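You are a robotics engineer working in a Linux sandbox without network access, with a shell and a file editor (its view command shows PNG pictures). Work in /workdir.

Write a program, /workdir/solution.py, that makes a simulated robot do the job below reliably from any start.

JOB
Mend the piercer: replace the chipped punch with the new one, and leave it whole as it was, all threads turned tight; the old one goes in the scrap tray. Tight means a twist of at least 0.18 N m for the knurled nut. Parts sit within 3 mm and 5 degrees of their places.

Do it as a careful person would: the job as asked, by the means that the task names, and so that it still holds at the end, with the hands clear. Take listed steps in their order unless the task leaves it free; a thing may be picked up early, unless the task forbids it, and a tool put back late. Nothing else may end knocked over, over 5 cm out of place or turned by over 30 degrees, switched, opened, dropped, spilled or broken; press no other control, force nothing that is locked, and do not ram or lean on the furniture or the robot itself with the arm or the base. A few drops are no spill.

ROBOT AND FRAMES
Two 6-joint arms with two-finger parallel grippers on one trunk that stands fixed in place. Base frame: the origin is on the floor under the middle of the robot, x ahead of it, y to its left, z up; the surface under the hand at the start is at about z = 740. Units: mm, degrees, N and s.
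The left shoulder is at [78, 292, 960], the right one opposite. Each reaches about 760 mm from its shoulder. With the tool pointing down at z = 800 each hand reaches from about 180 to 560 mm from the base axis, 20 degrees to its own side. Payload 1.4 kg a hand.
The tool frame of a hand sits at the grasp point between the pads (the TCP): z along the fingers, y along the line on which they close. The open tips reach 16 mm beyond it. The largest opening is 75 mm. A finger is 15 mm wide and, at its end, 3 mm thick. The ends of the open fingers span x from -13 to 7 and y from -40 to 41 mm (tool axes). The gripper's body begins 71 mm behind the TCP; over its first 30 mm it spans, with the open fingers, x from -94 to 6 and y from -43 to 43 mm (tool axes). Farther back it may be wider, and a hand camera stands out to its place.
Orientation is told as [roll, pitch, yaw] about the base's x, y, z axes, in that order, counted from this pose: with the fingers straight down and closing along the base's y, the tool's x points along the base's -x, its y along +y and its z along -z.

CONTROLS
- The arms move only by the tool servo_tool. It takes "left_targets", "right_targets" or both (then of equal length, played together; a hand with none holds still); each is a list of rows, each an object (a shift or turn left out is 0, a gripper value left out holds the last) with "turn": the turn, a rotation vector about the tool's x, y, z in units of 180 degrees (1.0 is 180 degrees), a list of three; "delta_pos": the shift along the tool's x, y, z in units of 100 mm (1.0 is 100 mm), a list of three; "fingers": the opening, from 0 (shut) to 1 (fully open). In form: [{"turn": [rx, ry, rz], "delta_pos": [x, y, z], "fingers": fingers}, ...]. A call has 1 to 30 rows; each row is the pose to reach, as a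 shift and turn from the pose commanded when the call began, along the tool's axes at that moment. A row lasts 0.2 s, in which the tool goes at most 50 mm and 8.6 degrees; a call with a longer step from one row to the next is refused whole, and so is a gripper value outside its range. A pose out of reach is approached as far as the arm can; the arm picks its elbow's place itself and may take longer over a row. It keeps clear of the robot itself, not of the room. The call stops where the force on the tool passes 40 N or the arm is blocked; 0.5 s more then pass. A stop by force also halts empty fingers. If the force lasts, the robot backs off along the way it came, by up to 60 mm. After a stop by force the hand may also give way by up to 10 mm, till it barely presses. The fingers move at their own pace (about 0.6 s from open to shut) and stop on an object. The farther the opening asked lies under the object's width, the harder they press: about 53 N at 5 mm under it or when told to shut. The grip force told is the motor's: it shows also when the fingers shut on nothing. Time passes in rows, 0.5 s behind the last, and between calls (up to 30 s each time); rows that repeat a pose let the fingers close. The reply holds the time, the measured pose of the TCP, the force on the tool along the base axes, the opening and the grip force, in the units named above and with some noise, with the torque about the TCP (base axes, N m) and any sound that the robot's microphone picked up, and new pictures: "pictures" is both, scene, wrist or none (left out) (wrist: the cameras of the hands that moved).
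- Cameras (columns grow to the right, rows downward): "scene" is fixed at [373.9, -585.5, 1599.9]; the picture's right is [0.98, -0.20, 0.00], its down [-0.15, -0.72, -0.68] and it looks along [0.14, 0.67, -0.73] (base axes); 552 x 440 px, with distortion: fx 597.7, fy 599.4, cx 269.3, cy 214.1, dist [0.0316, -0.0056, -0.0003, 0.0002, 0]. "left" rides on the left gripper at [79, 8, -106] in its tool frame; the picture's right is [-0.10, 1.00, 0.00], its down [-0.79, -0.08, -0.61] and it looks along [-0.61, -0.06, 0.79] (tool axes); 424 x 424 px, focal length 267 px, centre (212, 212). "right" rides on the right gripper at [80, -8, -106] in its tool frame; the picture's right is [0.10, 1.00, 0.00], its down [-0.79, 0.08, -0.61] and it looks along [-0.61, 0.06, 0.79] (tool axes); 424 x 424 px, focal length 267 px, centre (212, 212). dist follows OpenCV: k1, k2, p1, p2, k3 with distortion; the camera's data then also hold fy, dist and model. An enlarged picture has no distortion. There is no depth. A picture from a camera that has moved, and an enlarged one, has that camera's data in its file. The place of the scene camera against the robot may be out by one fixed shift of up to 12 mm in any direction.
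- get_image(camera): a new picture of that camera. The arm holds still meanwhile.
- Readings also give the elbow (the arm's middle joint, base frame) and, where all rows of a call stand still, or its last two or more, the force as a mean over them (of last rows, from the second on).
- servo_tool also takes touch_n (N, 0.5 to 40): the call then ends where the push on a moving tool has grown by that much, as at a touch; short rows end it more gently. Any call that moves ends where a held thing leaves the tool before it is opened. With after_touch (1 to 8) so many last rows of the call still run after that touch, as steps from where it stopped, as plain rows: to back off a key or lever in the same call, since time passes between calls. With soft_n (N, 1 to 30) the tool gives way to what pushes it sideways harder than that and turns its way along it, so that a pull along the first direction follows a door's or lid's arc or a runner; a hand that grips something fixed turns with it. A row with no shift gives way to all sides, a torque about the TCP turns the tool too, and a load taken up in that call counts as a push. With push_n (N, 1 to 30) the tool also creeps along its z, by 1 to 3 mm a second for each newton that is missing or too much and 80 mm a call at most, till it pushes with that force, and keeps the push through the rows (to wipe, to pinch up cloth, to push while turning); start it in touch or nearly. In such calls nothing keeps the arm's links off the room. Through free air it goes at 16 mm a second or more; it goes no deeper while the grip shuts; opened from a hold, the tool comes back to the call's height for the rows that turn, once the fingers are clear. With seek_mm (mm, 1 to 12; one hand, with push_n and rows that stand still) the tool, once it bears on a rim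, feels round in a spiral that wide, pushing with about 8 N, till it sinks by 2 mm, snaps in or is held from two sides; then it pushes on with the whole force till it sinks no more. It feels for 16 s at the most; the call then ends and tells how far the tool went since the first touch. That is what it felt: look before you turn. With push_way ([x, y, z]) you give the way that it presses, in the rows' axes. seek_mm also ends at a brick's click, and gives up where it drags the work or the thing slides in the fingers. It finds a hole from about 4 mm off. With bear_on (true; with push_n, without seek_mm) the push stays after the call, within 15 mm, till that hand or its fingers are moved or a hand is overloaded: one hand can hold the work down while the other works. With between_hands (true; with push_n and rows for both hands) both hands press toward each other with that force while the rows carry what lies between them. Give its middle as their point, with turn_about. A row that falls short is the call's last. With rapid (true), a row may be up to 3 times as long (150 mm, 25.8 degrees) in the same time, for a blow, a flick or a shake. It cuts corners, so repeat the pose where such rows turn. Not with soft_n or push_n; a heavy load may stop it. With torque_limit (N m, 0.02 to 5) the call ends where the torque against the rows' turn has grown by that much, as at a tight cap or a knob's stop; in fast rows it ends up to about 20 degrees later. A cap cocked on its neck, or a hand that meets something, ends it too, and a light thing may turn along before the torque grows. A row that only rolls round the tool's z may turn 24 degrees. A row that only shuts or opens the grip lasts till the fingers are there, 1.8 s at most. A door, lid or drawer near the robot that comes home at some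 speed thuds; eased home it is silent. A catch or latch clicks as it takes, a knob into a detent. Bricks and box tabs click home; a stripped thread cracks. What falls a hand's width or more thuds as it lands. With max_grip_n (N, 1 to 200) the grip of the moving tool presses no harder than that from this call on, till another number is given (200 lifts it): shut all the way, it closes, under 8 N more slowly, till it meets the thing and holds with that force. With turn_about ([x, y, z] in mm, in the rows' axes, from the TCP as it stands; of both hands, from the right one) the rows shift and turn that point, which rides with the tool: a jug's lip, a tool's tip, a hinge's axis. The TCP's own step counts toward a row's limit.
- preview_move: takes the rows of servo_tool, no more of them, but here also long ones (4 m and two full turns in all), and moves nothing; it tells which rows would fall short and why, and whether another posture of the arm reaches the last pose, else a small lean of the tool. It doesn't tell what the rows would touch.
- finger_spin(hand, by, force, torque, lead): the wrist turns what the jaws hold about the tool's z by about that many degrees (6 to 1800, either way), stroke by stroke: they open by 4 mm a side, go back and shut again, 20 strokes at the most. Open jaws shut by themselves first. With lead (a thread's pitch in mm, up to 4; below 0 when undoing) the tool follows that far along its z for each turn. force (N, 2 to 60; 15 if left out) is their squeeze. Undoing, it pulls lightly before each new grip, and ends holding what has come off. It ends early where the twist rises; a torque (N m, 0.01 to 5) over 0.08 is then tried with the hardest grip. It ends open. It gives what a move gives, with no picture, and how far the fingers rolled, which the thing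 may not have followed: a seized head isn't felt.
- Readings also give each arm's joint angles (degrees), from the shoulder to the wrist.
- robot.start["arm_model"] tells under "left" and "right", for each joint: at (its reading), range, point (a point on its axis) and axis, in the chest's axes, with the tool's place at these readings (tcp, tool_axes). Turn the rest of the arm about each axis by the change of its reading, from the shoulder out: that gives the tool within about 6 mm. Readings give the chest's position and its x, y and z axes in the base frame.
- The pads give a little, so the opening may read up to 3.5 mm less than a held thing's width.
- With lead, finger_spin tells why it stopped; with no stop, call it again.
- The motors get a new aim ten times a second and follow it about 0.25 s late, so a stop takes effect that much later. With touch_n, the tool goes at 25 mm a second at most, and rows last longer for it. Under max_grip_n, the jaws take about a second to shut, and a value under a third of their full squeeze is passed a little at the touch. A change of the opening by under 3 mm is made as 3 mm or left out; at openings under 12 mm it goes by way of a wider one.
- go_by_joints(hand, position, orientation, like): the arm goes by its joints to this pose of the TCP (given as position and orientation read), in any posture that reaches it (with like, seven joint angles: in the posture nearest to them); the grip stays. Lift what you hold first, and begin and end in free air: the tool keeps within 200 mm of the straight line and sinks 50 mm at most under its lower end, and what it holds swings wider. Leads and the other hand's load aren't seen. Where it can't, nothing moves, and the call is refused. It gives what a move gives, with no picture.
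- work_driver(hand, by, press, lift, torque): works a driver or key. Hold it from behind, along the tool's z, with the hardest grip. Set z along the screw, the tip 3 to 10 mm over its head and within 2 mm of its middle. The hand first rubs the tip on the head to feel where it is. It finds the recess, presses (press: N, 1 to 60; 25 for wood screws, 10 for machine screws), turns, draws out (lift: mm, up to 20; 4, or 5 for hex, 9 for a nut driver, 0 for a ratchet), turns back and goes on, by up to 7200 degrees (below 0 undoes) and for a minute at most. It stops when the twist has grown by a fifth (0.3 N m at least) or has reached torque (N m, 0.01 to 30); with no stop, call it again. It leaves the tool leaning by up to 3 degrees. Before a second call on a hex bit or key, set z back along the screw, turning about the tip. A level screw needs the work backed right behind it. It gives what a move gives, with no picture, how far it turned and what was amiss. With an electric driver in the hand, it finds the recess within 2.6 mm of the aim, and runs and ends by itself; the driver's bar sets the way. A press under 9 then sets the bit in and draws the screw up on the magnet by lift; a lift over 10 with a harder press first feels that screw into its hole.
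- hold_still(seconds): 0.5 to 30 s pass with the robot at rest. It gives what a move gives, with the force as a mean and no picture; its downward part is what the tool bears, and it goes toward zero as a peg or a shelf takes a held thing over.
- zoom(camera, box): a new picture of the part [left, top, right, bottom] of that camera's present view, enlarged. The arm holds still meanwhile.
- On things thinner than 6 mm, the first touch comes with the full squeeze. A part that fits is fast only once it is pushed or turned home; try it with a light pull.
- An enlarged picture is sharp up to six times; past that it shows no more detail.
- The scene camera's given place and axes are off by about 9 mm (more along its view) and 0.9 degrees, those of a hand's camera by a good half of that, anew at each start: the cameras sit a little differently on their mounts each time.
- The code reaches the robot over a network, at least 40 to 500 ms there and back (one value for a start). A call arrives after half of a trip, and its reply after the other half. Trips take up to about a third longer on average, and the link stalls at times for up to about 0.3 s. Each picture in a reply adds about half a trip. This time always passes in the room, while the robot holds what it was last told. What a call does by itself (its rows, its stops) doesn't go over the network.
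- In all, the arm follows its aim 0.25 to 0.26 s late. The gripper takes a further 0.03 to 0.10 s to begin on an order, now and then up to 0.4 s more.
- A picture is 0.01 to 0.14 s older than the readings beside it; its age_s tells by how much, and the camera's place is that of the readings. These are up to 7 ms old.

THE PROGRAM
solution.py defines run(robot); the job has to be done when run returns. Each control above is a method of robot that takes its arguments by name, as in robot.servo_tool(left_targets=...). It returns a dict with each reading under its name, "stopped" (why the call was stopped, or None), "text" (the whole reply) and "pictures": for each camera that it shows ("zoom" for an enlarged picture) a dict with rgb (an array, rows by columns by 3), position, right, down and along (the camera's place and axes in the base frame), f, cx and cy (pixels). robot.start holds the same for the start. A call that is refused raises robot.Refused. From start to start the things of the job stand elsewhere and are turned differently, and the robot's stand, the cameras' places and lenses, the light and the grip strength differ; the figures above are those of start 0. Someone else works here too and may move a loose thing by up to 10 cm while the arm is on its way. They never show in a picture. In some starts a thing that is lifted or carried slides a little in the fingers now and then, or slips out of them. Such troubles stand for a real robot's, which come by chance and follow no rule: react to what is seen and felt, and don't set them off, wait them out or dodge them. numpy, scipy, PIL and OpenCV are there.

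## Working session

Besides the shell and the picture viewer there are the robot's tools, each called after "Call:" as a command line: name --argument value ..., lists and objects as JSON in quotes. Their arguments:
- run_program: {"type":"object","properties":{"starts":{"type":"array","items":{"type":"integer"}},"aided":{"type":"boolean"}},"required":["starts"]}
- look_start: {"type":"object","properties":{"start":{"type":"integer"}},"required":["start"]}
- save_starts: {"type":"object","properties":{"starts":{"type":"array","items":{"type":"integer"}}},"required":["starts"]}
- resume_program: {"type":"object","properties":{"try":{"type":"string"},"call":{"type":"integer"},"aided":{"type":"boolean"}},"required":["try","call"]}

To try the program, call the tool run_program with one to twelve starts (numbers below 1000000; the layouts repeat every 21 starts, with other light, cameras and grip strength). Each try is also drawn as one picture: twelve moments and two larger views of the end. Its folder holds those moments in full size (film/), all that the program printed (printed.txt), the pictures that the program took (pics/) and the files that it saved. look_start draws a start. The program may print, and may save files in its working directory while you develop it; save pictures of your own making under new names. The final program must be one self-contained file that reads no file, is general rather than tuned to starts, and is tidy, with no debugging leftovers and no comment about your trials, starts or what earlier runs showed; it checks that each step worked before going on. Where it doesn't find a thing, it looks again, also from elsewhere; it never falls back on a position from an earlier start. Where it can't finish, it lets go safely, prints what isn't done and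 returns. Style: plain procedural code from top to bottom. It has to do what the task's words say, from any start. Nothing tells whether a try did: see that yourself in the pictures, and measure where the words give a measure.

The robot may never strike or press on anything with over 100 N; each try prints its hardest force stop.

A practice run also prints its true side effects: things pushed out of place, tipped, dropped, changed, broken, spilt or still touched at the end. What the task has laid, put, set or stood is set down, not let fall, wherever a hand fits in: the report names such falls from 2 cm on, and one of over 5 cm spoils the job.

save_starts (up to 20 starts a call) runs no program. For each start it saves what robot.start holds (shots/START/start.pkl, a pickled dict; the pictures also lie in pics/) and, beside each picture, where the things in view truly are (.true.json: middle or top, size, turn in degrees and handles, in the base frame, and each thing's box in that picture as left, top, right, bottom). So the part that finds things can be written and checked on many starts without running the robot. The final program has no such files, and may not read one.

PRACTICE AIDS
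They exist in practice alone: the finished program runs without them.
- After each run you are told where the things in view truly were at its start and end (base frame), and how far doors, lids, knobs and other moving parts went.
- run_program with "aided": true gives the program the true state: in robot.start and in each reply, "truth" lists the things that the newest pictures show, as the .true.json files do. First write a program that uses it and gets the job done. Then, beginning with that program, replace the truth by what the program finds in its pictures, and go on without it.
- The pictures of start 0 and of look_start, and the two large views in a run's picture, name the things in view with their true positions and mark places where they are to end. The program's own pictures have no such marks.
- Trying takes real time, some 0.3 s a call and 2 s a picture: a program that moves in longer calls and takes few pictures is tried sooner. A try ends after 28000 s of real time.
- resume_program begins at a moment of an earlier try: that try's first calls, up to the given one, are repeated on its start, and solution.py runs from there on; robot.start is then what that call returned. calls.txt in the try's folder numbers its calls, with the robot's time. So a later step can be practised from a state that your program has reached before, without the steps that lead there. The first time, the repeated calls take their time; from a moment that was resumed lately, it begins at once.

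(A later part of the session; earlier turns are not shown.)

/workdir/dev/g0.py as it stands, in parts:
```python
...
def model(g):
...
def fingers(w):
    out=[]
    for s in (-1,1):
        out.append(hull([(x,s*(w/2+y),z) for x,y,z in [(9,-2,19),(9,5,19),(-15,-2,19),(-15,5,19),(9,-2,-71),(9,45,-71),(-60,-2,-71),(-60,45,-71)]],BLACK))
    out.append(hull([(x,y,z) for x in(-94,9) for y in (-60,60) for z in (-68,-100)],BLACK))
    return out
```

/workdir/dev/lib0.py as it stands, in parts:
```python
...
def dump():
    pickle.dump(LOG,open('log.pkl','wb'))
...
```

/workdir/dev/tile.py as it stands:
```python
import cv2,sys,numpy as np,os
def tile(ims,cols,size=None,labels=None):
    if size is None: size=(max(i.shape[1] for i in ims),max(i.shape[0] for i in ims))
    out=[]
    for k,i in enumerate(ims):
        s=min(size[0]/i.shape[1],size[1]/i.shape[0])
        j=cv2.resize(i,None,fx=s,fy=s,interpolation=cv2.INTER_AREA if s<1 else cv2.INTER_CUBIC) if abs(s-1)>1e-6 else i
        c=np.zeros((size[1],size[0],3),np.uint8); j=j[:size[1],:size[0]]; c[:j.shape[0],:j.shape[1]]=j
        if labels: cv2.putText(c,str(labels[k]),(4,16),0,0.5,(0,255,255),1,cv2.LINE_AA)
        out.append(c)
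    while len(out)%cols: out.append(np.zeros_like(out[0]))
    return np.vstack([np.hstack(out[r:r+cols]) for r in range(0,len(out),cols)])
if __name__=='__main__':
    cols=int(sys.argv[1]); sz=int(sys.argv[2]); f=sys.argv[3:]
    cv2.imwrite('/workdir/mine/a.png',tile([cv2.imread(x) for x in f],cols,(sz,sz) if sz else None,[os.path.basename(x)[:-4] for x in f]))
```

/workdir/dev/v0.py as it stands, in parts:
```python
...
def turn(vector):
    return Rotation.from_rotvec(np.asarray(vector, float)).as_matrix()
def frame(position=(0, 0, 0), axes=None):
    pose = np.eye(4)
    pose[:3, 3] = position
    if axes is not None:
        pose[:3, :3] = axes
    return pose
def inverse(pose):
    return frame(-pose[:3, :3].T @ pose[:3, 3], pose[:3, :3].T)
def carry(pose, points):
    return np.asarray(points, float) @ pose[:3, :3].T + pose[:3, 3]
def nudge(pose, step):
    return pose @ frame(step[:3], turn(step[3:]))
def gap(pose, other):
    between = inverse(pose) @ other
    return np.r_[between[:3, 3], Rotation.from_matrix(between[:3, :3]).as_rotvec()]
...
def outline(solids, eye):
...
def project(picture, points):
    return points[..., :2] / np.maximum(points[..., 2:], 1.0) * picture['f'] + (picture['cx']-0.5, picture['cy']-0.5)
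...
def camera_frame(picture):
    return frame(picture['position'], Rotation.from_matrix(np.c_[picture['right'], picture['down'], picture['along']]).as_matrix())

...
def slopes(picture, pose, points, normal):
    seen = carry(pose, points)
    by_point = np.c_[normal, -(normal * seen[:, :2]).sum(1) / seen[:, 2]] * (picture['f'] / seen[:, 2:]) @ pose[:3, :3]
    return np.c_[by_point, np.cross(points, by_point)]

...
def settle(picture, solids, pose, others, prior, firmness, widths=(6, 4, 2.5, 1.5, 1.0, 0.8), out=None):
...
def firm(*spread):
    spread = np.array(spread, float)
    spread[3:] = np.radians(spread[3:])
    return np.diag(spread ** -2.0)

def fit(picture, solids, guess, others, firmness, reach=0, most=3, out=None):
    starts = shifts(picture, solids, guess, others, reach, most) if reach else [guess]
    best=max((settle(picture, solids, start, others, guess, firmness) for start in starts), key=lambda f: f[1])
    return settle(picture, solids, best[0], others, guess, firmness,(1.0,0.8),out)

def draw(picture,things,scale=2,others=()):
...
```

View /workdir/mine/a.png

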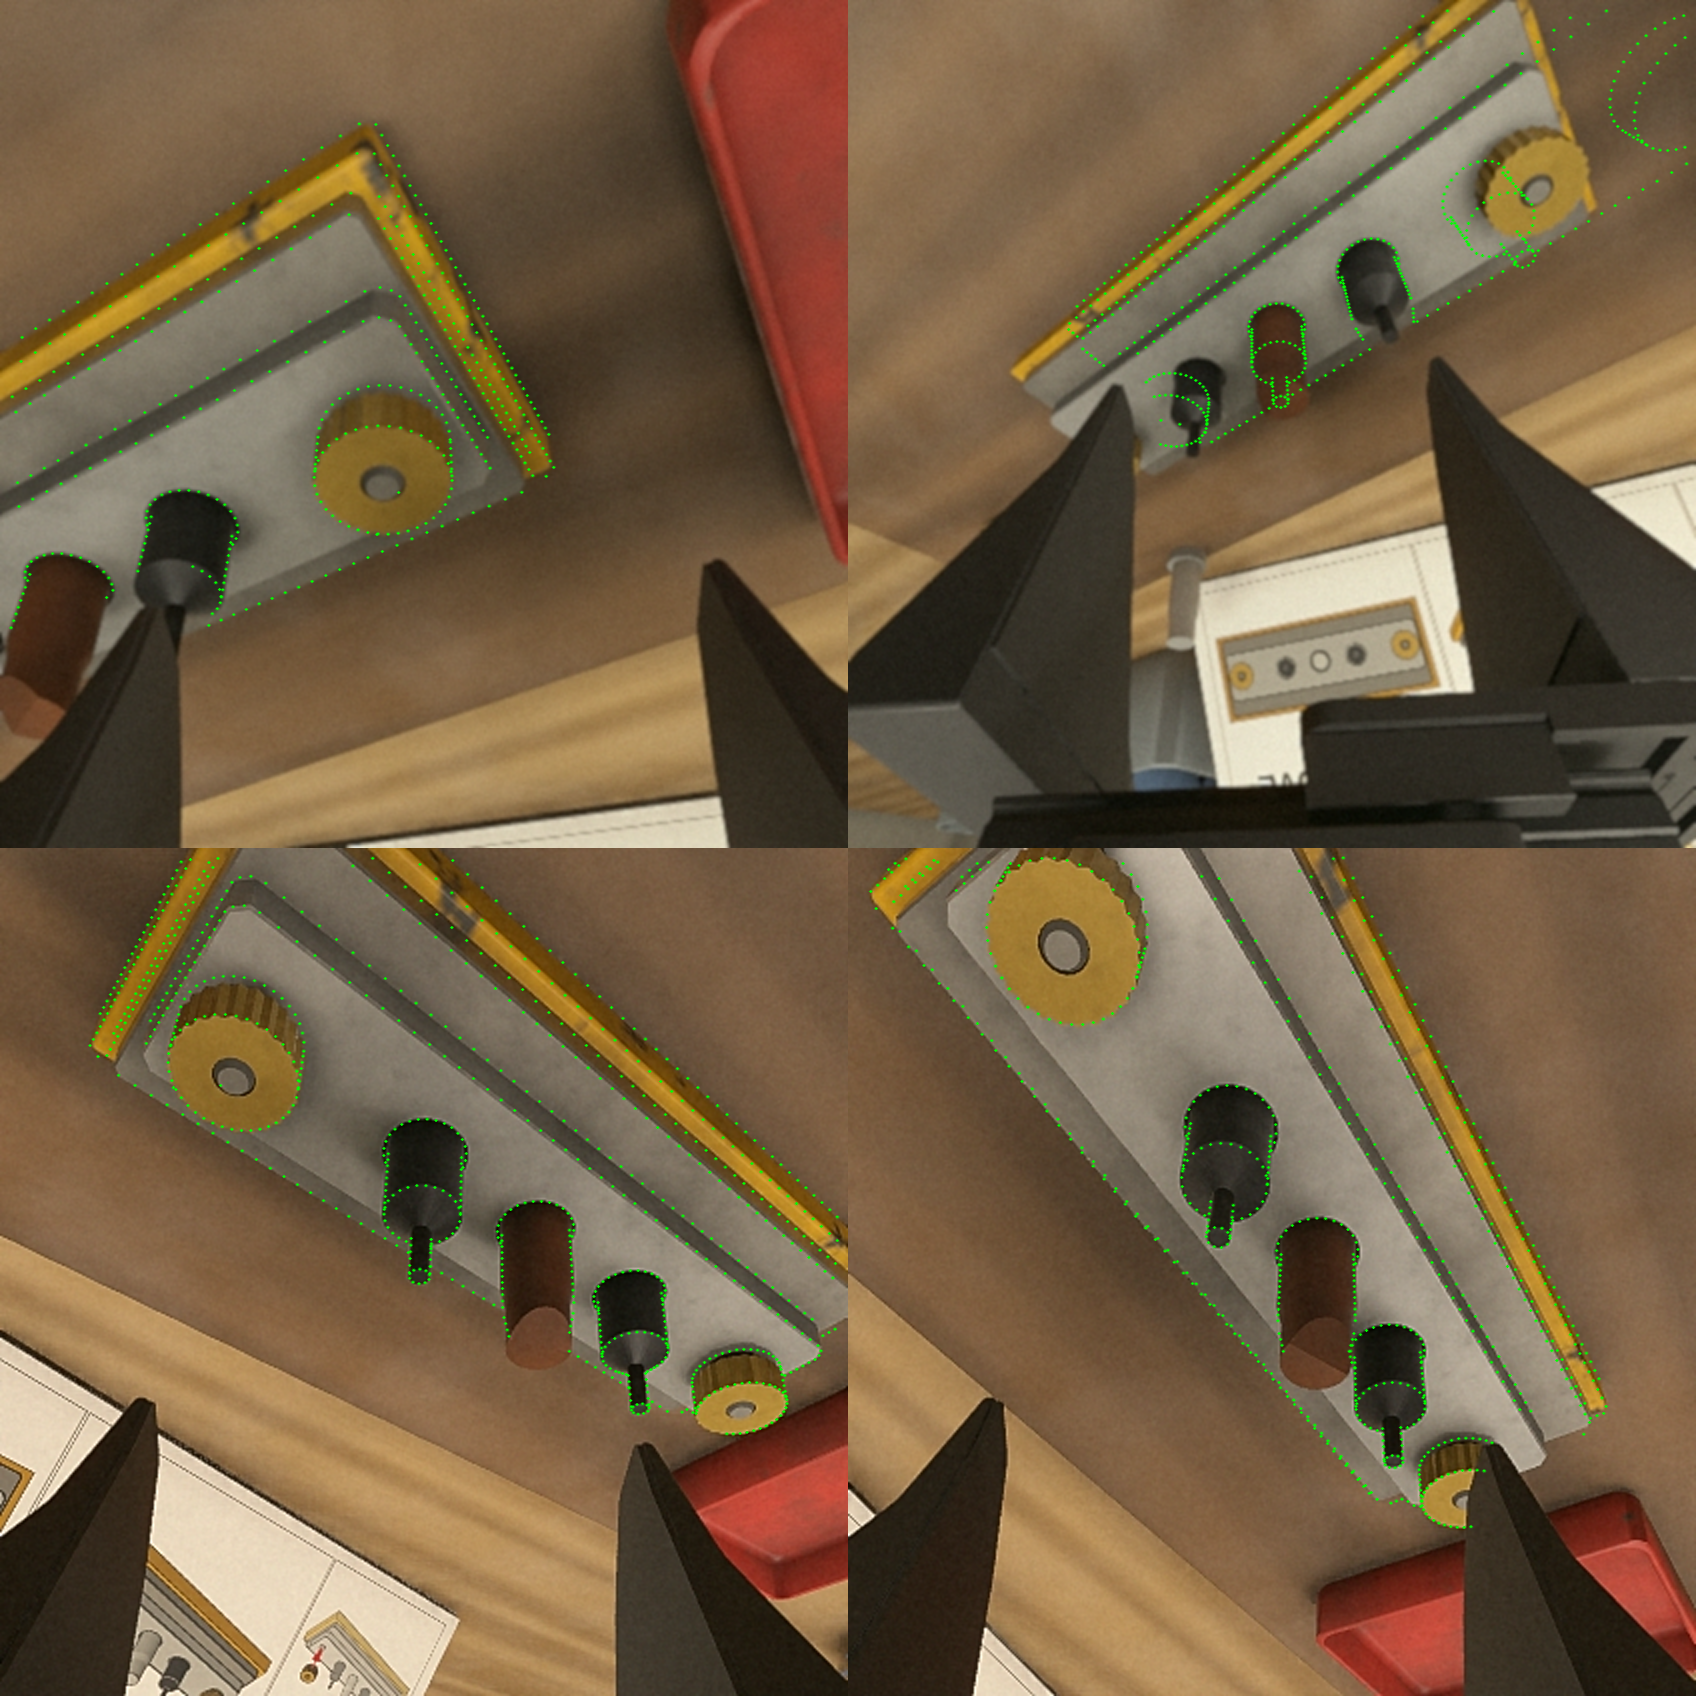

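```bash
cd /workdir; cat > dev/ba.py <<'EOF'
def bundle(items,model,G,free,iters=5,firmness=None,prior=2.0,widths=(2.5,1.5,1.0,0.8)):
    """items: list of [picture,T,others]; refines G[free]"""
    G=dict(G); G0=dict(G)
    if firmness is None: firmness=firm(30,30,30,6,6,6)
    for it in range(iters):
        M=model(G); Ms=[model({**G,k:G[k]+0.002}) for k in free]
        A=np.eye(len(free))/prior**2; b=np.array([G0[k]-G[k] for k in free])/prior**2; scs=[]
        for item in items:
            pic,T,oth=item[:3]; o={}
            T,sc,_=settle(pic,M,T,oth,T,firmness,widths,o); item[1]=T; scs.append(sc)
            if not o: continue
            eye=inverse(T)[:3,3]; P=outline(M,eye)
            P0=P[:,:3]
            if o['index'].max()>=len(P0): continue
            px=project(pic,carry(T,P0[o['index']]))
            r=((o['target']-px)*o['normal']).sum(1); w=o['w']*(np.abs(r)<2.5)
            Jp=slopes(pic,T,P0[o['index']],o['normal'])
            Jg=[]
            for Mk in Ms:
                Pk=outline(Mk,eye)[:,:3]
                Jg.append(((project(pic,carry(T,Pk[o['index']]))-px)*o['normal']).sum(1)/0.002 if len(Pk)==len(P0) else 0*r)
            Jg=np.array(Jg).T; s=np.sqrt(w)[:,None]; Jp=Jp*s;Jg=Jg*s;r=r*s[:,0]
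            Q=np.eye(len(r))-Jp@np.linalg.solve(Jp.T@Jp+firmness,Jp.T)
            A+=Jg.T@Q@Jg; b+=Jg.T@Q@r
        d=np.linalg.solve(A,b)
        for k,x in zip(free,d): G[k]+=np.clip(x,-1,1)
        print(it,'%.3f'%np.mean(scs),{k:round(float(G[k]),2) for k in free})
    return G
EOF
cat > dev/t2.py <<'EOF'
import sys,pickle,time; sys.path.insert(0,'dev')
for f in ('v0','g0','ba'): exec(open(f'dev/{f}.py').read())
from tile import tile
R0=np.diag([-1.,1,-1])
def tool(r,h): return frame(r[h+'_position'],Rotation.from_euler('xyz',r[h+'_orientation'],degrees=True).as_matrix()@R0)
res=pickle.load(open('mine/fit1.pkl','rb'))
items=[[pic,T,[(fingers(75),inverse(camera_frame(pic))@tool(last,tag.split()[1]))]] for run,tag,last,pic,T,sc in res if (sc>0.58 or tag.startswith('zoom'))][::2]
G.update(kw=68,kl=200,pl=196,bw=79,bl=209,nz=34)
G=bundle(items,model,G,'bw bl bh kw kl pw pl nr nz nt ph tr tz0 tz1 tp tt cr'.split(),5,widths=(3,2,1.2,0.8))
z=[i for i in items if i[0]['f']>300]
cv2.imwrite('mine/a.png',tile([draw(i[0],[(model(G),i[1])],2,i[2]) for i in z[-2:]],2))
EOF
python3 dev/t2.py
```

```text
0 0.575 {'bw': 79.85, 'bl': 209.8, 'bh': 11.49, 'kw': 69.0, 'kl': 199.48, 'pw': 43.67, 'pl': 196.14, 'nr': 12.68, 'nz': 34.3, 'nt': 45.08, 'ph': 9.68, 'tr': 8.71, 'tz0': 49.55, 'tz1': 56.09, 'tp': 1.99, 'tt': 67.83, 'cr': 8.63}
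1 0.665 {'bw': 80.15, 'bl': 210.13, 'bh': 11.26, 'kw': 70.0, 'kl': 199.31, 'pw': 43.61, 'pl': 196.23, 'nr': 12.67, 'nz': 34.47, 'nt': 45.08, 'ph': 9.69, 'tr': 8.76, 'tz0': 49.62, 'tz1': 55.47, 'tp': 1.98, 'tt': 67.87, 'cr': 8.69}
2 0.718 {'bw': 80.1, 'bl': 210.19, 'bh': 11.18, 'kw': 70.86, 'kl': 199.25, 'pw': 43.58, 'pl': 196.25, 'nr': 12.67, 'nz': 34.53, 'nt': 45.05, 'ph': 9.7, 'tr': 8.77, 'tz0': 49.62, 'tz1': 55.22, 'tp': 1.98, 'tt': 67.83, 'cr': 8.7}
3 0.754 {'bw': 80.08, 'bl': 210.18, 'bh': 11.12, 'kw': 70.99, 'kl': 199.23, 'pw': 43.59, 'pl': 196.26, 'nr': 12.67, 'nz': 34.55, 'nt': 45.01, 'ph': 9.71, 'tr': 8.78, 'tz0': 49.61, 'tz1': 55.19, 'tp': 1.99, 'tt': 67.77, 'cr': 8.7}
4 0.756 {'bw': 80.07, 'bl': 210.18, 'bh': 11.11, 'kw': 71.0, 'kl': 199.23, 'pw': 43.59, 'pl': 196.26, 'nr': 12.67, 'nz': 34.55, 'nt': 45.0, 'ph': 9.71, 'tr': 8.78, 'tz0': 49.6, 'tz1': 55.19, 'tp': 1.99, 'tt': 67.76, 'cr': 8.7}
```

View /workdir/mine/a.png

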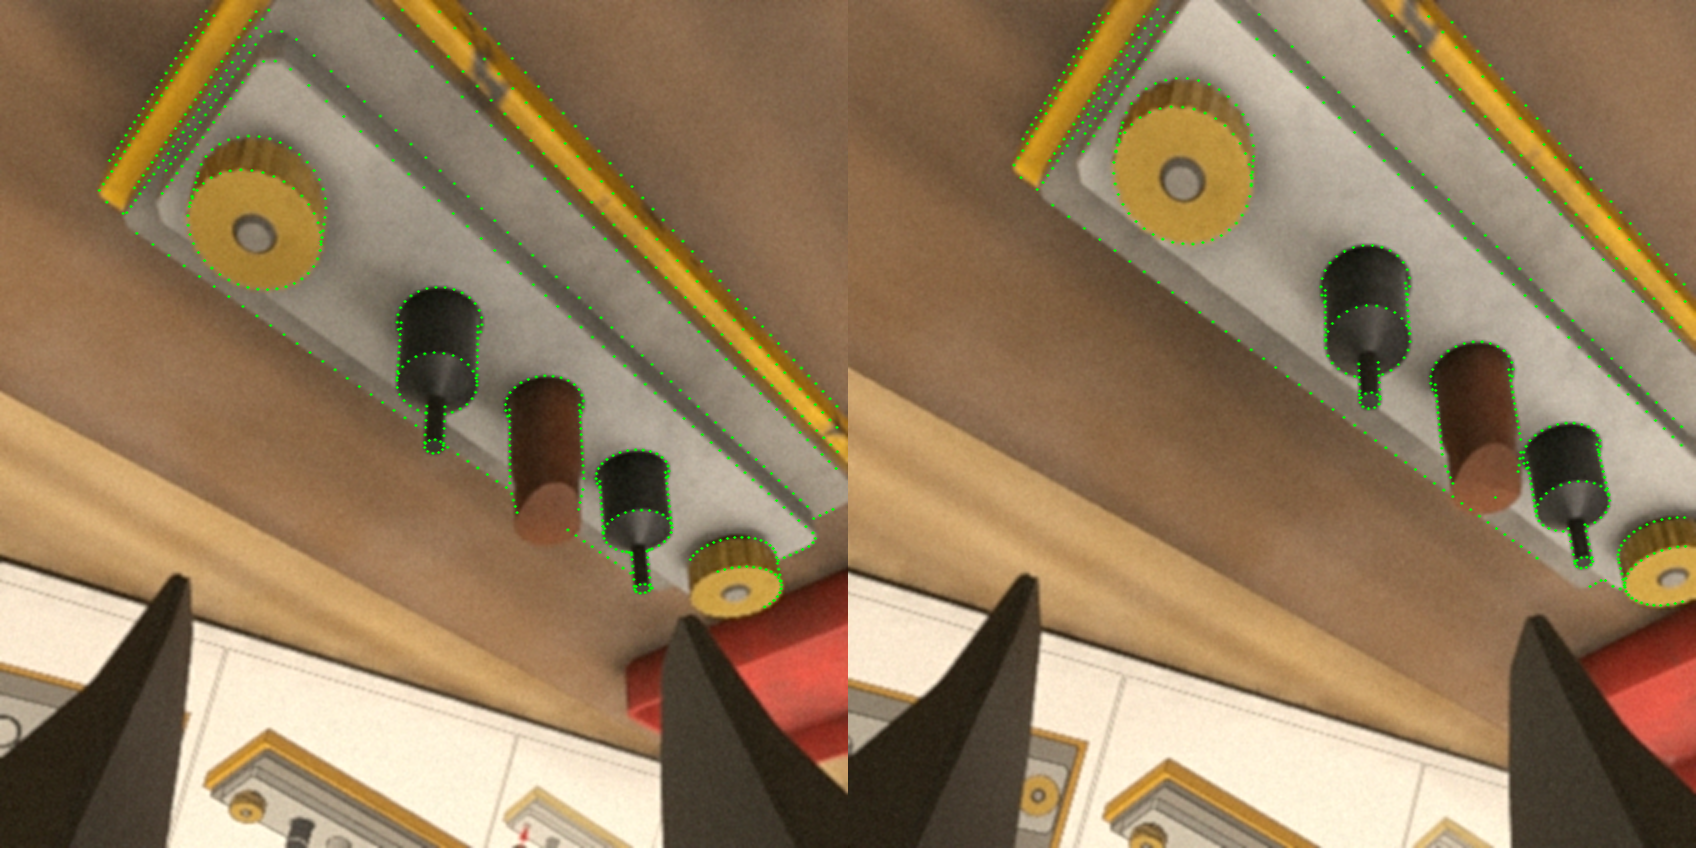

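```bash
cd /workdir; cat > dev/k0.py <<'EOF'
R0=np.diag([-1.,1,-1])
def tool(r,h): return frame(r[h+'_position'],Rotation.from_euler('xyz',r[h+'_orientation'],degrees=True).as_matrix()@R0)
PTS=np.array([[60,0,960],[80,0,960],[80,0,1224],[325,0,1284],[325,0,1210],[325,0,1175.]])
QC=np.radians([0,0,90,90,90,0])
def fk(h,q):
    s=1 if h=='left' else -1
    AX=np.array([[0,0,-s],[0,1,0],[0,1,0],[0,1,0],[s,0,0],[0,0,s]],float)
    T=np.eye(4); P=[];A=[];Ts=[]
    for j in range(6):
        p=PTS[j]+[0,300*s,0]
        P.append(carry(T,p));A.append(T[:3,:3]@AX[j])
        R=turn(AX[j]*(q[j]-QC[j])); T=T@frame(p-R@p,R); Ts.append(T)
    T=T@frame((281,300*s,1043.7),R0)
    P=np.array(P);A=np.array(A)
    J=np.r_[np.cross(A,T[:3,3]-P).T,A.T]
    return T,J,P,A
def joints(r,h): return np.radians(np.array(r[h+'_joint angles'])[[0,1,3,4,5,6]])
def grav(h,q):
    T,J,P,A=fk(h,q)
    cs=[(1,(P[1]+P[2])/2,1.3),(2,(P[2]+P[3])/2,1.0),(3,(P[3]+P[4])/2,0.45),(4,P[5],0.4),(5,carry(T,[-44,0,-90]),0.7)]
    return np.array([sum(A[j]@np.cross(c-P[j],[0,0,-9.81*m])/1000 for k,c,m in cs if k>=j) for j in range(6)])
EOF
cat > dev/g0b.py <<'EOF'
G.update(bw=80.07,bl=210.18,bh=11.1,kw=71,kl=199.2,pw=43.6,pl=196.2,nr=12.67,nz=34.55,nt=45,ph=9.7,tr=8.78,tz0=49.6,tz1=55.2,tp=2,tt=67.8,cr=8.7)
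EOF
cat > dev/t3.py <<'EOF'
import sys,pickle,time,os; sys.path.insert(0,'dev')
for f in ('v0','g0','g0b','k0'): exec(open(f'dev/{f}.py').read())
from scipy.optimize import least_squares
np.set_printoptions(precision=2,suppress=True,linewidth=200)
res=pickle.load(open('mine/fit1.pkl','rb'))
M=model(G); H=frame((501,20,752))
if not os.path.exists('mine/fit2.pkl'):
  D={}
  for run,tag,last,pic,T,sc in res:
    if not tag.startswith('pose'): continue
    h=tag.split()[1]
    T,sc,_=fit(pic,M,T,[(fingers(75),inverse(camera_frame(pic))@tool(last,h))],firm(30,30,30,6,6,6))
    D.setdefault((run,h),[]).append((joints(last,h),tool(last,h),camera_frame(pic),H@inverse(T),sc,pic['age_s'],np.array(last[h+'_force']),np.array(last[h+'_wrist_torque'])))
  pickle.dump(D,open('mine/fit2.pkl','wb'))
D=pickle.load(open('mine/fit2.pkl','rb'))
for (run,h),d in D.items():
    print(run,h,'fk err',np.abs([gap(fk(h,x[0])[0],x[1]) for x in d]).max(0)[:3],'mount',(inverse(d[0][1])@d[0][2])[:3,3])
    d=[x for x in d if x[4]>0.7]
    mount=inverse(d[0][1])@d[0][2]
    # joint-space error
    E=[];GG=[]
    for k,x in enumerate(d):
        T,J,_,_=fk(h,x[0]); Tt=x[3]@inverse(inverse(x[1])@x[2])
        e=np.r_[Tt[:3,3]-x[1][:3,3],Rotation.from_matrix(Tt[:3,:3]@x[1][:3,:3].T).as_rotvec()]
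        E.append(e);GG.append(grav(h,x[0]))
    def resid(p,full=False):
        out=[]
        for x,g in zip(d,GG):
            T=fk(h,x[0]+np.radians(p[:6]+p[12:18]*g))[0]@inverse(fk(h,x[0])[0])@x[1]@frame(p[6:9],turn(np.radians(p[9:12])))@inverse(x[1])@x[2]
            Tm=inverse(inverse(x[1])@x[2]); a=T@Tm;b=x[3]@Tm
            out.append(np.r_[b[:3,3]-a[:3,3],np.degrees(Rotation.from_matrix(b[:3,:3]@a[:3,:3].T).as_rotvec())])
        out=np.array(out)
        if full: return out
        return np.r_[(out*[1,1,1,3,3,3]).ravel(),p[:6]/2,p[6:9]/4,p[9:12]/0.6,p[12:18]/1]
    s=least_squares(resid,np.zeros(18),loss='soft_l1',f_scale=1.0)
    print(' off',s.x[:6],'mount',s.x[6:12],'flex',s.x[12:]); r=resid(s.x,True)
    print(' mad',1.48*np.median(np.abs(r),0), 'grav',np.mean(GG,0))
    if run=='006_start1' and h=='right':
        for x,e in zip(d,r): print('   ',e,'age %.2f sc %.2f'%(x[5],x[4]),np.degrees(x[0]).round(),x[6])
EOF
python3 dev/t3.py
```

```text
006_start1 left fk err [0.62 0.6  0.49] mount [  79.62    7.72 -106.1 ]
 off [-1.53  4.93 -1.82  4.1  -0.73 -1.28] mount [-7.47 -3.88  3.83  0.08  0.58  0.15] flex [-0.   -0.12 -0.34  0.07  0.53  0.  ]
 mad [1.2  0.96 1.2  0.12 0.13 0.19] grav [ 0.   11.33  5.48  0.46 -0.07  0.  ]
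006_start1 right fk err [0.56 0.51 0.54] mount [  79.87   -7.76 -107.09]
 off [-0.83  1.48 -1.32  2.68 -0.34 -1.14] mount [ 3.59  6.15 -0.93 -0.11  0.08 -0.15] flex [ 0.    0.02 -0.29  1.72 -0.16  0.  ]
 mad [0.98 1.25 1.04 0.27 0.32 0.13] grav [ 0.   12.07  5.43  0.45  0.04 -0.  ]
    [ 0.46 -1.45 -0.36  0.4  -0.19  0.05] age 0.04 sc 0.81 [33. 38. 74. 43. 90. -0.] [-1.7 -0.8 -0.4]
    [ 0.14  2.2   0.23  0.38 -0.06  0.35] age 0.05 sc 0.82 [32. 48. 56. 54. 90.  0.] [-2.4 -1.7 -0.6]
    [-0.1  -2.65 -0.45  0.41  0.16  0.24] age 0.04 sc 0.74 [34. 45. 71. 45. 90.  0.] [ 2.7  0.9 -0.1]
    [ -4.72  -4.18 -11.7   -1.64   2.39  -0.15] age 0.02 sc 0.87 [34. 66. 19. 76. 90.  0.] [-1.3 -1.5 -0.2]
    [-0.27  0.94  0.75  0.08 -0.36  0.02] age 0.03 sc 0.87 [ 34.  69.  18.  78.  86. -17.] [ 0.6 -0.2  0.3]
    [-0.08 -0.3  -0.5  -0.01  0.19 -0.  ] age 0.04 sc 0.79 [ 38.  55.  52.  54. 106.  36.] [-0.6 -1.  -0.1]
    [-0.4   1.27 -0.22 -0.03  0.02  0.04] age 0.02 sc 0.79 [ 27.  39.  75.  46.  81. -26.] [ 0.6  0.7 -0.8]
    [-0.71 -0.38 -0.87  0.18 -0.19  0.08] age 0.04 sc 0.84 [ 38.  40.  68.  49. 110.  40.] [-0.7 -1.3 -0.2]
    [ 0.35  2.58  1.12 -0.14 -0.23  0.09] age 0.05 sc 0.87 [35. 58. 40. 64. 97. 17.] [-2.5 -2.1 -0.4]
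    [ 1.35 -1.72  0.27 -0.06 -0.46 -0.28] age 0.03 sc 0.76 [ 36.  70.  17.  78.  80. -34.] [-0.3 -0.7 -0.5]
    [-0.19  0.75 -0.4   0.04 -0.07  0.07] age 0.04 sc 0.79 [ 36.  70.  18.  80.  80. -45.] [ 0.5 -0.2 -0.4]
    [ 5.43  2.82  6.18  0.36 -1.36 -0.02] age 0.05 sc 0.79 [ 25.  42.  74.  51.  73. -49.] [2.9 1.4 0. ]
    [ 2.15  0.38  0.87  0.13 -0.26 -0.11] age 0.03 sc 0.74 [ 31.  61.  34.  73.  81. -36.] [-4.6 -2.2 -1.2]
    [ 0.61  0.52  1.29 -0.35  0.21 -0.14] age 0.04 sc 0.84 [ 35.  62.  34.  75. 103.  51.] [-3.1 -1.9 -0.1]
    [-0.57  0.52 -0.87  0.    0.01  0.11] age 0.02 sc 0.81 [ 34.  45.  66.  44.  84. -13.] [ 2.3  2.1 -0.4]
    [ 0.8   1.76  0.55  0.09 -0.34  0.05] age 0.04 sc 0.73 [ 31.  54.  47.  64.  80. -39.] [-2.4 -1.5 -0.9]
    [-0.78 -0.09  0.09 -0.18  0.07  0.02] age 0.03 sc 0.81 [ 27.  39.  77.  49.  76. -39.] [2.3 0.7 0.6]
    [ 2.57 -0.32  0.01  0.26 -0.35 -0.05] age 0.03 sc 0.85 [ 37.  58.  41.  58.  80. -24.] [-2.9 -2.4 -0.7]
    [-1.18  0.43  0.64  0.19  0.23  0.35] age 0.04 sc 0.72 [29. 45. 70. 52. 90. -1.] [ 1.   0.5 -0.2]
    [ 0.34  0.68  3.46 -0.01 -0.48 -0.17] age 0.02 sc 0.85 [ 34.  71.  16.  83. 102.  57.] [-1.2 -0.4  0.7]
    [ 0.03  0.43 -0.65 -0.08  0.13  0.06] age 0.03 sc 0.78 [ 30.  46.  65.  57.  64. -64.] [-2.  -0.4  0.5]
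    [-2.46 -2.35 -8.74 -0.74  1.48 -0.24] age 0.05 sc 0.79 [ 31.  67.  20.  83.  78. -61.] [-3.4 -1.8 -0.4]
    [ 0.97 -2.23  0.47 -0.18  0.36 -0.08] age 0.05 sc 0.80 [ 36.  53.  57.  60.  86. -14.] [ 1.4  0.5 -0.3]
    [-0.31 -0.18 -1.53 -0.05  0.06  0.1 ] age 0.02 sc 0.85 [ 35.  48.  64.  48.  78. -32.] [ 4.4  3.  -0.6]
    [ -3.32  -4.75 -10.88  -1.13   1.49  -0.11] age 0.04 sc 0.85 [ 37.  67.  22.  73.  81. -28.] [-3.  -2.6 -0.7]
    [ 1.2  -0.29  0.78 -0.2   0.19 -0.09] age 0.02 sc 0.84 [ 40.  65.  32.  69. 103.  39.] [-2.1 -1.8 -0.5]
006_start3 left fk err [0.55 0.6  0.74] mount [  79.76    8.01 -106.57]
 off [-0.92  6.   -7.15  4.54  0.16 -1.57] mount [ -0.01   1.35 -12.02  -0.42   0.3    0.1 ] flex [-0.   -0.2   0.47  0.56 -0.9   0.  ]
 mad [1.83 1.92 0.91 0.18 0.26 0.21] grav [ 0.   11.16  5.5   0.48 -0.04 -0.  ]
006_start3 right fk err [0.72 0.69 0.62] mount [  79.07   -7.89 -106.63]
 off [-1.03  2.48 -0.07  4.07 -0.63 -3.99] mount [ 2.96  0.13  3.39 -0.72  0.9  -0.17] flex [ 0.    0.02 -0.86  2.07  0.12  0.  ]
 mad [2.2  1.25 1.69 0.35 0.31 0.12] grav [ 0.   12.15  5.48  0.48  0.03  0.  ]
```

```bash
cd /workdir; cat > dev/m0.py <<'EOF'
import pickle
LOG=[]; ST={}
def keep(tag,r,**kw):
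    LOG.append((tag,r,kw))
    if r.get('left_position') is not None: ST['r']=r
    return r
def dump(): pickle.dump(LOG,open('log.pkl','wb'))
def tool_R(yaw,tilt): return turn([0,0,np.radians(yaw)])@turn([0,-np.radians(tilt),0])@R0
def ik(h,T,q):
    q=q.copy()
    for _ in range(50):
        F,J,_,_=fk(h,q)
        e=np.r_[T[:3,3]-F[:3,3],Rotation.from_matrix(T[:3,:3]@F[:3,:3].T).as_rotvec()*200]
        J=J*np.array([1,1,1,200,200,200])[:,None]
        d=np.linalg.solve(J.T@J+np.eye(6)*4,J.T@e); q+=d*min(1,0.3/(np.abs(d).max()+1e-12))
        if np.abs(e).max()<1e-3: break
    return q
def send(robot,h,poses,tag='',fingers=None,**kw):
    rows=[]
    for T in poses:
        g=gap(ST[h],T); row=dict(delta_pos=list(g[:3]/100),turn=list(g[3:]/np.pi))
        if fingers is not None: row['fingers']=fingers
        rows.append(row)
    r=robot.servo_tool(**{h+'_targets':rows},**kw); ST[h]=poses[-1]
    return keep(tag,r,cmd=poses[-1],h=h)
def path(A,B,step=30,astep=6):
    g=gap(A,B); n=int(max(1,np.ceil(np.linalg.norm(g[:3])/step),np.ceil(np.degrees(np.linalg.norm(g[3:]))/astep)))
    return [nudge(A,g*k/n) for k in range(1,n+1)]
def absolute(robot,h,T):
    r=robot.go_by_joints(hand=h,position=list(T[:3,3]),orientation=list(Rotation.from_matrix(T[:3,:3]@R0.T).as_euler('xyz',degrees=True)))
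    ST[h]=T; return keep('abs',r,cmd=T,h=h)
EOF
cat > dev/e3.py <<'EOF'
def run(robot):
    keep('start',robot.start); h='left'; rng=np.random.default_rng(0)
    ST[h]=tool(robot.start,h)
    T=frame((490,60,870),tool_R(-30,20))
    send(robot,h,path(ST[h],T)+[T]*3,'first')
    r=absolute(robot,h,frame((490,60,872),tool_R(-30,20))); open('out.txt','w').write(r['text'])
    q=ik(h,T,joints(r,h))
    for j in range(6):
        for k,d in enumerate([1]*8+[-1]*16+[1]*8):
            q[j]+=np.radians(d*(0.2 if j<3 else 0.25))
            send(robot,h,[fk(h,q)[0]],f'step {j}',**({'pictures':'wrist'} if k%4==3 else {}))
    q0=q.copy()
    for amp in ([],[1.0,-0.85,0.7,-0.55,0.4,-0.25,0.1],[1,1,-0.85,-0.85,0.7,0.7,-0.55,-0.55,0.4,0.4,-0.25,-0.25]):
        for k in range(10):
            q=q0+np.radians(rng.uniform(-2,2,6))
            D=np.radians([0.7,1.2,0.9,0.7,0.7,0.7])
            send(robot,h,path(ST[h],fk(h,q)[0])+[fk(h,q+a*D)[0] for a in amp]+[fk(h,q)[0]]*2,f'dither {len(amp)}',pictures='wrist')
    dump()
EOF
cat dev/v0.py dev/k0.py dev/m0.py dev/e3.py > solution.py
```

```text
(no output)
```

Call:
run_program --starts '[3]'

```text
start 3: the program ran to its end; ended at 260 s after 224 calls; force stops 0; side effects: none; picture: runs/007_start3/film.png
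truly, at the start (base frame, mm): thin punch middle [501.0, 56.0, 792.0], turned -90.0 degrees; thin punch middle [501.0, -16.0, 792.0], turned -90.0 degrees; new punch middle [583.0, -209.0, 780.0], turned -108.0 degrees; retainer plate middle [501.0, 20.0, 777.0], turned -90.0 degrees; knurled nut middle [501.0, 104.0, 790.0], turned -90.0 degrees; knurled nut middle [501.0, -64.0, 790.0], turned -90.0 degrees; chipped punch middle [501.0, 20.0, 792.0], turned -90.0 degrees; scrap tray top [531.0, 225.0, 756.0], turned 90.0 degrees; scrap tray middle [531.0, 225.0, 764.0], turned -90.0 degrees; punch holder middle [501.0, 20.0, 775.0], turned -90.0 degrees; repair board middle [481.0, 20.0, 746.0], turned -90.0 degrees; punch stand middle [541.0, -180.0, 758.0], turned -90.0 degrees; folded work shirt middle [490.0, 546.0, 769.0], turned -89.0 degrees; folded work shirt middle [507.0, 551.0, 749.0], turned -91.0 degrees
truly, at the end (base frame, mm): thin punch middle [501.0, 56.0, 792.0], turned -90.0 degrees; thin punch middle [501.0, -16.0, 792.0], turned -90.0 degrees; new punch middle [583.0, -209.0, 780.0], turned -108.0 degrees; retainer plate middle [501.0, 20.0, 777.0], turned -90.0 degrees; knurled nut middle [501.0, 104.0, 790.0], turned -90.0 degrees; knurled nut middle [501.0, -64.0, 790.0], turned -90.0 degrees; chipped punch middle [501.0, 20.0, 792.0], turned -90.0 degrees; scrap tray top [531.0, 225.0, 756.0], turned 90.0 degrees; punch holder middle [501.0, 20.0, 775.0], turned -90.0 degrees; repair board middle [481.0, 20.0, 746.0], turned -90.0 degrees; scrap tray middle [531.0, 225.0, 764.0], turned -90.0 degrees; punch stand middle [541.0, -180.0, 758.0], turned -90.0 degrees; repair leaflet middle [788.0, 123.0, 873.0], turned -77.0 degrees
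```

```bash
cd /workdir; cat > dev/t4.py <<'EOF'
import sys,pickle,time,os; sys.path.insert(0,'dev')
for f in ('v0','g0','g0b','k0','m0'): exec(open(f'dev/{f}.py').read())
np.set_printoptions(precision=2,suppress=True,linewidth=200)
L=pickle.load(open('runs/007_start3/log.pkl','rb')); h='left'
M=model(G); H=frame((501,20,752))
print(open('runs/007_start3/out.txt').read()[-300:])
rows=[]; E=frame((9,-15,4),turn(np.radians([-2.1,-3.9,0.6])))
for tag,r,kw in L[1:]:
    q=joints(r,h); qc=ik(h,kw['cmd'],q); qt=None
    tau=fk(h,q)[1].T@np.r_[np.array(r[h+'_force'])/1000,r[h+'_wrist_torque']]
    if r.get('pictures'):
        pic=r['pictures'][h]; C=camera_frame(pic)
        T,sc,_=fit(pic,M,inverse(C)@H@E,[(fingers(75),inverse(C)@tool(r,h))],firm(30,30,30,6,6,6),reach=16,most=2)
        qt=ik(h,H@inverse(T)@inverse(C)@tool(r,h),q)
    rows.append((tag,np.degrees(q),np.degrees(qc),tau,None if qt is None else np.degrees(qt),np.array(r[h+'_force']),r['t']))
pickle.dump(rows,open('mine/rows4.pkl','wb'))
for t in rows[:2]: print(t[0],t[2]-t[1])
for j in range(6):
    s=[x for x in rows if x[0]==f'step {j}']
    print(j,'lag',np.array([x[2][j]-x[1][j] for x in s]).round(1))
    print('  tau',np.array([x[3][j] for x in s]).round(1))
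    print('  true-read',np.array([x[4][j]-x[1][j] for x in s if x[4] is not None]))
for n in (0,7,12):
    s=[x for x in rows if x[0]==f'dither {n}']
    e=np.array([x[2]-x[1] for x in s]); b=np.array([x[4]-x[1] for x in s])
    print(n,'lag mean',e.mean(0),'sd',e.std(0),'true-read',b.mean(0),b.std(0), s[1][6]-s[0][6])
    p=np.array([fk(h,np.radians(x[4]))[0][:3,3]-fk(h,np.radians(x[2]))[0][:3,3] for x in s]); print('   true-cmd pos sd',p.std(0))
    p=np.array([fk(h,np.radians(x[1]))[0][:3,3]-fk(h,np.radians(x[2]))[0][:3,3] for x in s]); print('   read-cmd pos sd',p.std(0))
EOF
python3 dev/t4.py
```

```text
, 0.3, 0.2]
right_wrist_torque: [-0.04, -0.02, 0.02]
right_gripper_width: 74.9
right_finger_force: 0.0
right_joint angles: [30.9, 15.6, 0.0, 80.4, 83.2, 89.3, 30.8]
right_elbow: [138.1, -252.8, 1214.2]
chest position: [0.0, -0.2, 959.9]
chest axes: [[1.0, 0.0, 0.0], [0.0, 1.0, 0.0], [0.0, 0.0, 1.0]]
first [ 0.54  0.64 -0.19 -0.75 -0.09 -0.31]
abs [ 0.24  0.56 -0.41 -0.35 -0.09 -0.41]
0 lag [ 0.2  0.3  0.2  0.3  0.2  0.1  0.2  0.2  0.  -0.1 -0.2 -0.2 -0.3 -0.4 -0.5 -0.4 -0.4 -0.6 -0.4 -0.5 -0.5 -0.5 -0.4 -0.4 -0.3 -0.1 -0.1  0.   0.2  0.2  0.3  0.3]
  tau [-0.1 -0.2 -0.2 -0.1  0.2 -0.2  0.2 -0.3 -0.  -0.6  0.4 -0.2  0.1  0.1 -0.2 -0.1  0.1 -0.   0.2  0.3 -0.3  0.3 -0.   0.3  0.1  0.2 -0.2 -0.3  0.3 -0.1 -0.2 -0.1]
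  true-read [-1.1  -1.15 -0.68 -0.74 -0.82 -0.76 -1.13 -1.15]
1 lag [ 0.5  0.7  0.4  0.6  0.8  0.9  0.7  0.9  0.7  0.5  0.3  0.1 -0.1 -0.3 -0.4 -0.6 -0.9 -1.  -1.2 -1.4 -1.6 -1.4 -1.6 -1.8 -1.5 -1.  -0.8 -0.6 -0.4 -0.2 -0.1  0.1]
  tau [ 0.2 -0.1  0.8 -0.4 -0.2  0.   0.4 -0.2 -0.5  0.3 -0.2  0.6  0.1  0.4  0.3 -0.  -0.1 -0.8  0.3 -0.   0.5 -0.3  0.3  0.3  0.5 -0.3 -0.  -0.2 -0.1 -0.5  0.6  0.2]
  true-read [3.02 3.07 2.97 3.06 3.03 2.93 3.13 2.99]
2 lag [-0.1 -0.3 -0.1  0.1  0.2  0.3 -0.2 -0.6 -0.3 -0.4 -0.6 -0.5 -0.5  0.  -0.2 -0.3 -0.5 -0.3  0.  -0.2 -0.4 -0.4 -0.3 -0.3 -0.1  0.1  0.1  0.4  0.5  0.1  0.3  0.2]
  tau [-0.7  0.9 -1.1  0.  -0.6 -0.7 -1.1  0.9 -0.1  0.9  0.4  0.4  0.6  0.   0.9 -0.2  1.   0.3 -0.7 -0.4 -0.2  0.8 -0.5  0.2 -0.6 -0.  -0.3 -0.2 -0.4  0.9 -0.1  1.2]
  true-read [-6.28 -6.27 -6.03 -5.75 -6.15 -6.25 -6.24 -6.19]
3 lag [ 0.3  0.   0.3  0.5  0.3  0.5  0.3  0.1 -0.2 -0.5 -0.7 -0.4 -0.6 -0.3 -0.5 -0.5 -0.5 -0.7 -0.8 -0.2 -0.4 -0.2 -0.4 -0.5 -0.2  0.   0.3  0.3  0.6  0.2  0.5  0.7]
  tau [-0.3  0.  -0.4  0.1  0.1 -0.3 -0.1  1.   0.4  0.6  0.5  0.3  0.3  0.1  0.   0.3 -0.2 -0.1  0.1  0.8  0.2  0.3  0.4  0.8 -0.1  0.2 -0.4 -0.  -0.2  0.6  0.2 -0.5]
  true-read [7.7  7.19 7.54 7.64 7.64 7.56 7.58 7.74]
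4 lag [ 0.1  0.3  0.6  0.3  0.6  0.2  0.5  0.8  0.5  0.2  0.1 -0.2 -0.2 -0.5 -0.5 -0.8 -0.3 -0.6 -0.1 -0.5 -0.7 -0.3 -0.5 -0.8 -0.5 -0.3 -0.1  0.1  0.1  0.4  0.5  0.7]
  tau [ 0.   0.1  0.1  0.2  0.   0.   0.1 -0.1  0.  -0.2  0.1  0.  -0.1 -0.2 -0.   0.1 -0.  -0.1 -0.1  0.1 -0.1  0.1  0.1  0.  -0.1 -0.1  0.1 -0.1  0.1 -0.2 -0.   0.1]
  true-read [0.17 0.35 0.37 0.44 0.47 0.55 0.5  0.42]
5 lag [ 0.2  0.5  0.3  0.5  0.2  0.5  0.7  0.5  0.2  0.1 -0.2 -0.4 -0.5 -0.5 -0.8 -0.4 -0.7 -0.3 -0.6 -0.8 -0.5 -0.7 -0.4 -0.5 -0.3 -0.1  0.1  0.3  0.5  0.3  0.5  0.3]
  tau [-0.   0.   0.  -0.   0.  -0.  -0.  -0.  -0.  -0.   0.   0.  -0.   0.1  0.   0.1  0.   0.   0.1  0.   0.   0.   0.1 -0.   0.  -0.  -0.   0.  -0.  -0.  -0.  -0. ]
  true-read [-1.75 -1.74 -1.55 -1.58 -1.68 -1.67 -1.8  -1.83]
0 lag mean [ 0.06 -0.2  -0.06 -0.2  -0.01 -0.06] sd [0.23 0.92 0.73 0.48 0.35 0.41] true-read [-0.99  3.06 -6.17  7.63  0.42 -1.68] [0.17 0.18 0.28 0.19 0.11 0.06] 1.5999999999999943
   true-cmd pos sd [3.64 4.42 9.48]
   read-cmd pos sd [3.27 3.34 8.8 ]
7 lag mean [-0.03 -0.24 -0.06 -0.05 -0.04 -0.07] sd [0.11 0.23 0.29 0.22 0.12 0.18] true-read [-0.88  3.07 -6.28  7.77  0.57 -1.6 ] [0.09 0.1  0.2  0.16 0.11 0.09] 3.0
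   true-cmd pos sd [1.45 0.79 2.79]
   read-cmd pos sd [1.1  0.55 2.45]
12 lag mean [-0.01 -0.24  0.07 -0.06  0.01 -0.01] sd [0.06 0.17 0.39 0.21 0.09 0.12] true-read [-0.87  3.14 -6.4   7.89  0.57 -1.62] [0.06 0.16 0.4  0.29 0.13 0.08] 4.0
   true-cmd pos sd [1.42 0.64 2.86]
   read-cmd pos sd [1.43 0.63 2.73]
```

```bash
cd /workdir
cat > dev/e4.py <<'EOF'
def run(robot):
    keep('start',robot.start); h='left'; rng=np.random.default_rng(0)
    ST[h]=tool(robot.start,h)
    T=frame((490,60,870),tool_R(-30,20))
    send(robot,h,path(ST[h],T)+[T]*3,'first')
    r=absolute(robot,h,frame((490,60,872),tool_R(-30,20)))
    q0=ik(h,T,joints(r,h))
    D=np.radians([0.5,1.2,0.8,-0.8,0.8,0.8])
    W=np.array([0,0,0,1,1,0])
    prof={'fast':[-3,-3,-3,-1.5,0,0],'slow':[-3,-3,-3,-2.5,-2,-1.5,-1,-0.5,0,0],'ease':[-4,-4,-4,-3,-2,-1.2,-0.6,-0.2,0,0],'step':[-2.5,-2.5,-2.5,0,0],'wrist':[-3,-3,-1.5,0,0],'wristslow':[-3,-3,-2.25,-1.5,-0.75,0,0]}
    for name,amp in prof.items():
        for k in range(10):
            m=W if 'wrist' in name else 1
            q=q0+np.radians(rng.uniform(-0.7,0.7,6))*m
            send(robot,h,[fk(h,q+a*D*m)[0] for a in amp],name,pictures='wrist')
    dump()
EOF
cat dev/v0.py dev/k0.py dev/m0.py dev/e4.py > solution.py
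cat > dev/t5.py <<'EOF'
import sys,pickle,time,os; sys.path.insert(0,'dev')
for f in ('v0','g0','g0b','k0','m0'): exec(open(f'dev/{f}.py').read())
np.set_printoptions(precision=2,suppress=True,linewidth=200)
for run in sys.argv[1:]:
  L=pickle.load(open(f'runs/{run}/log.pkl','rb')); h='left'
  M=model(G); H=frame((501,20,752)); E=None; rows={}
  for tag,r,kw in L[3:]:
    q=joints(r,h); qc=ik(h,kw['cmd'],q)
    pic=r['pictures'][h]; C=camera_frame(pic)
    T,sc,_=fit(pic,M,inverse(C)@H@(E if E is not None else frame((5,-10,10),turn(np.radians([-2,-4,0])))),[(fingers(75),inverse(C)@tool(r,h))],firm(30,30,30,6,6,6),reach=40 if E is None else 10,most=4 if E is None else 1)
    E=inverse(H)@C@T
    Tt=H@inverse(T)@inverse(C)@tool(r,h)
    rows.setdefault(tag,[]).append((np.degrees(qc-q),gap(kw['cmd'],tool(r,h))[:3],gap(kw['cmd'],Tt)[:3],sc))
  for n,s in rows.items():
    s=s[1:]
    print(n.ljust(9),'lag',np.mean([x[0] for x in s],0),'sd',np.std([x[0] for x in s],0),'read sd',np.std([x[1] for x in s],0),'true sd',np.std([x[2] for x in s],0),'%.2f'%min(x[3] for x in s))
EOF
```

```text
(no output)
```

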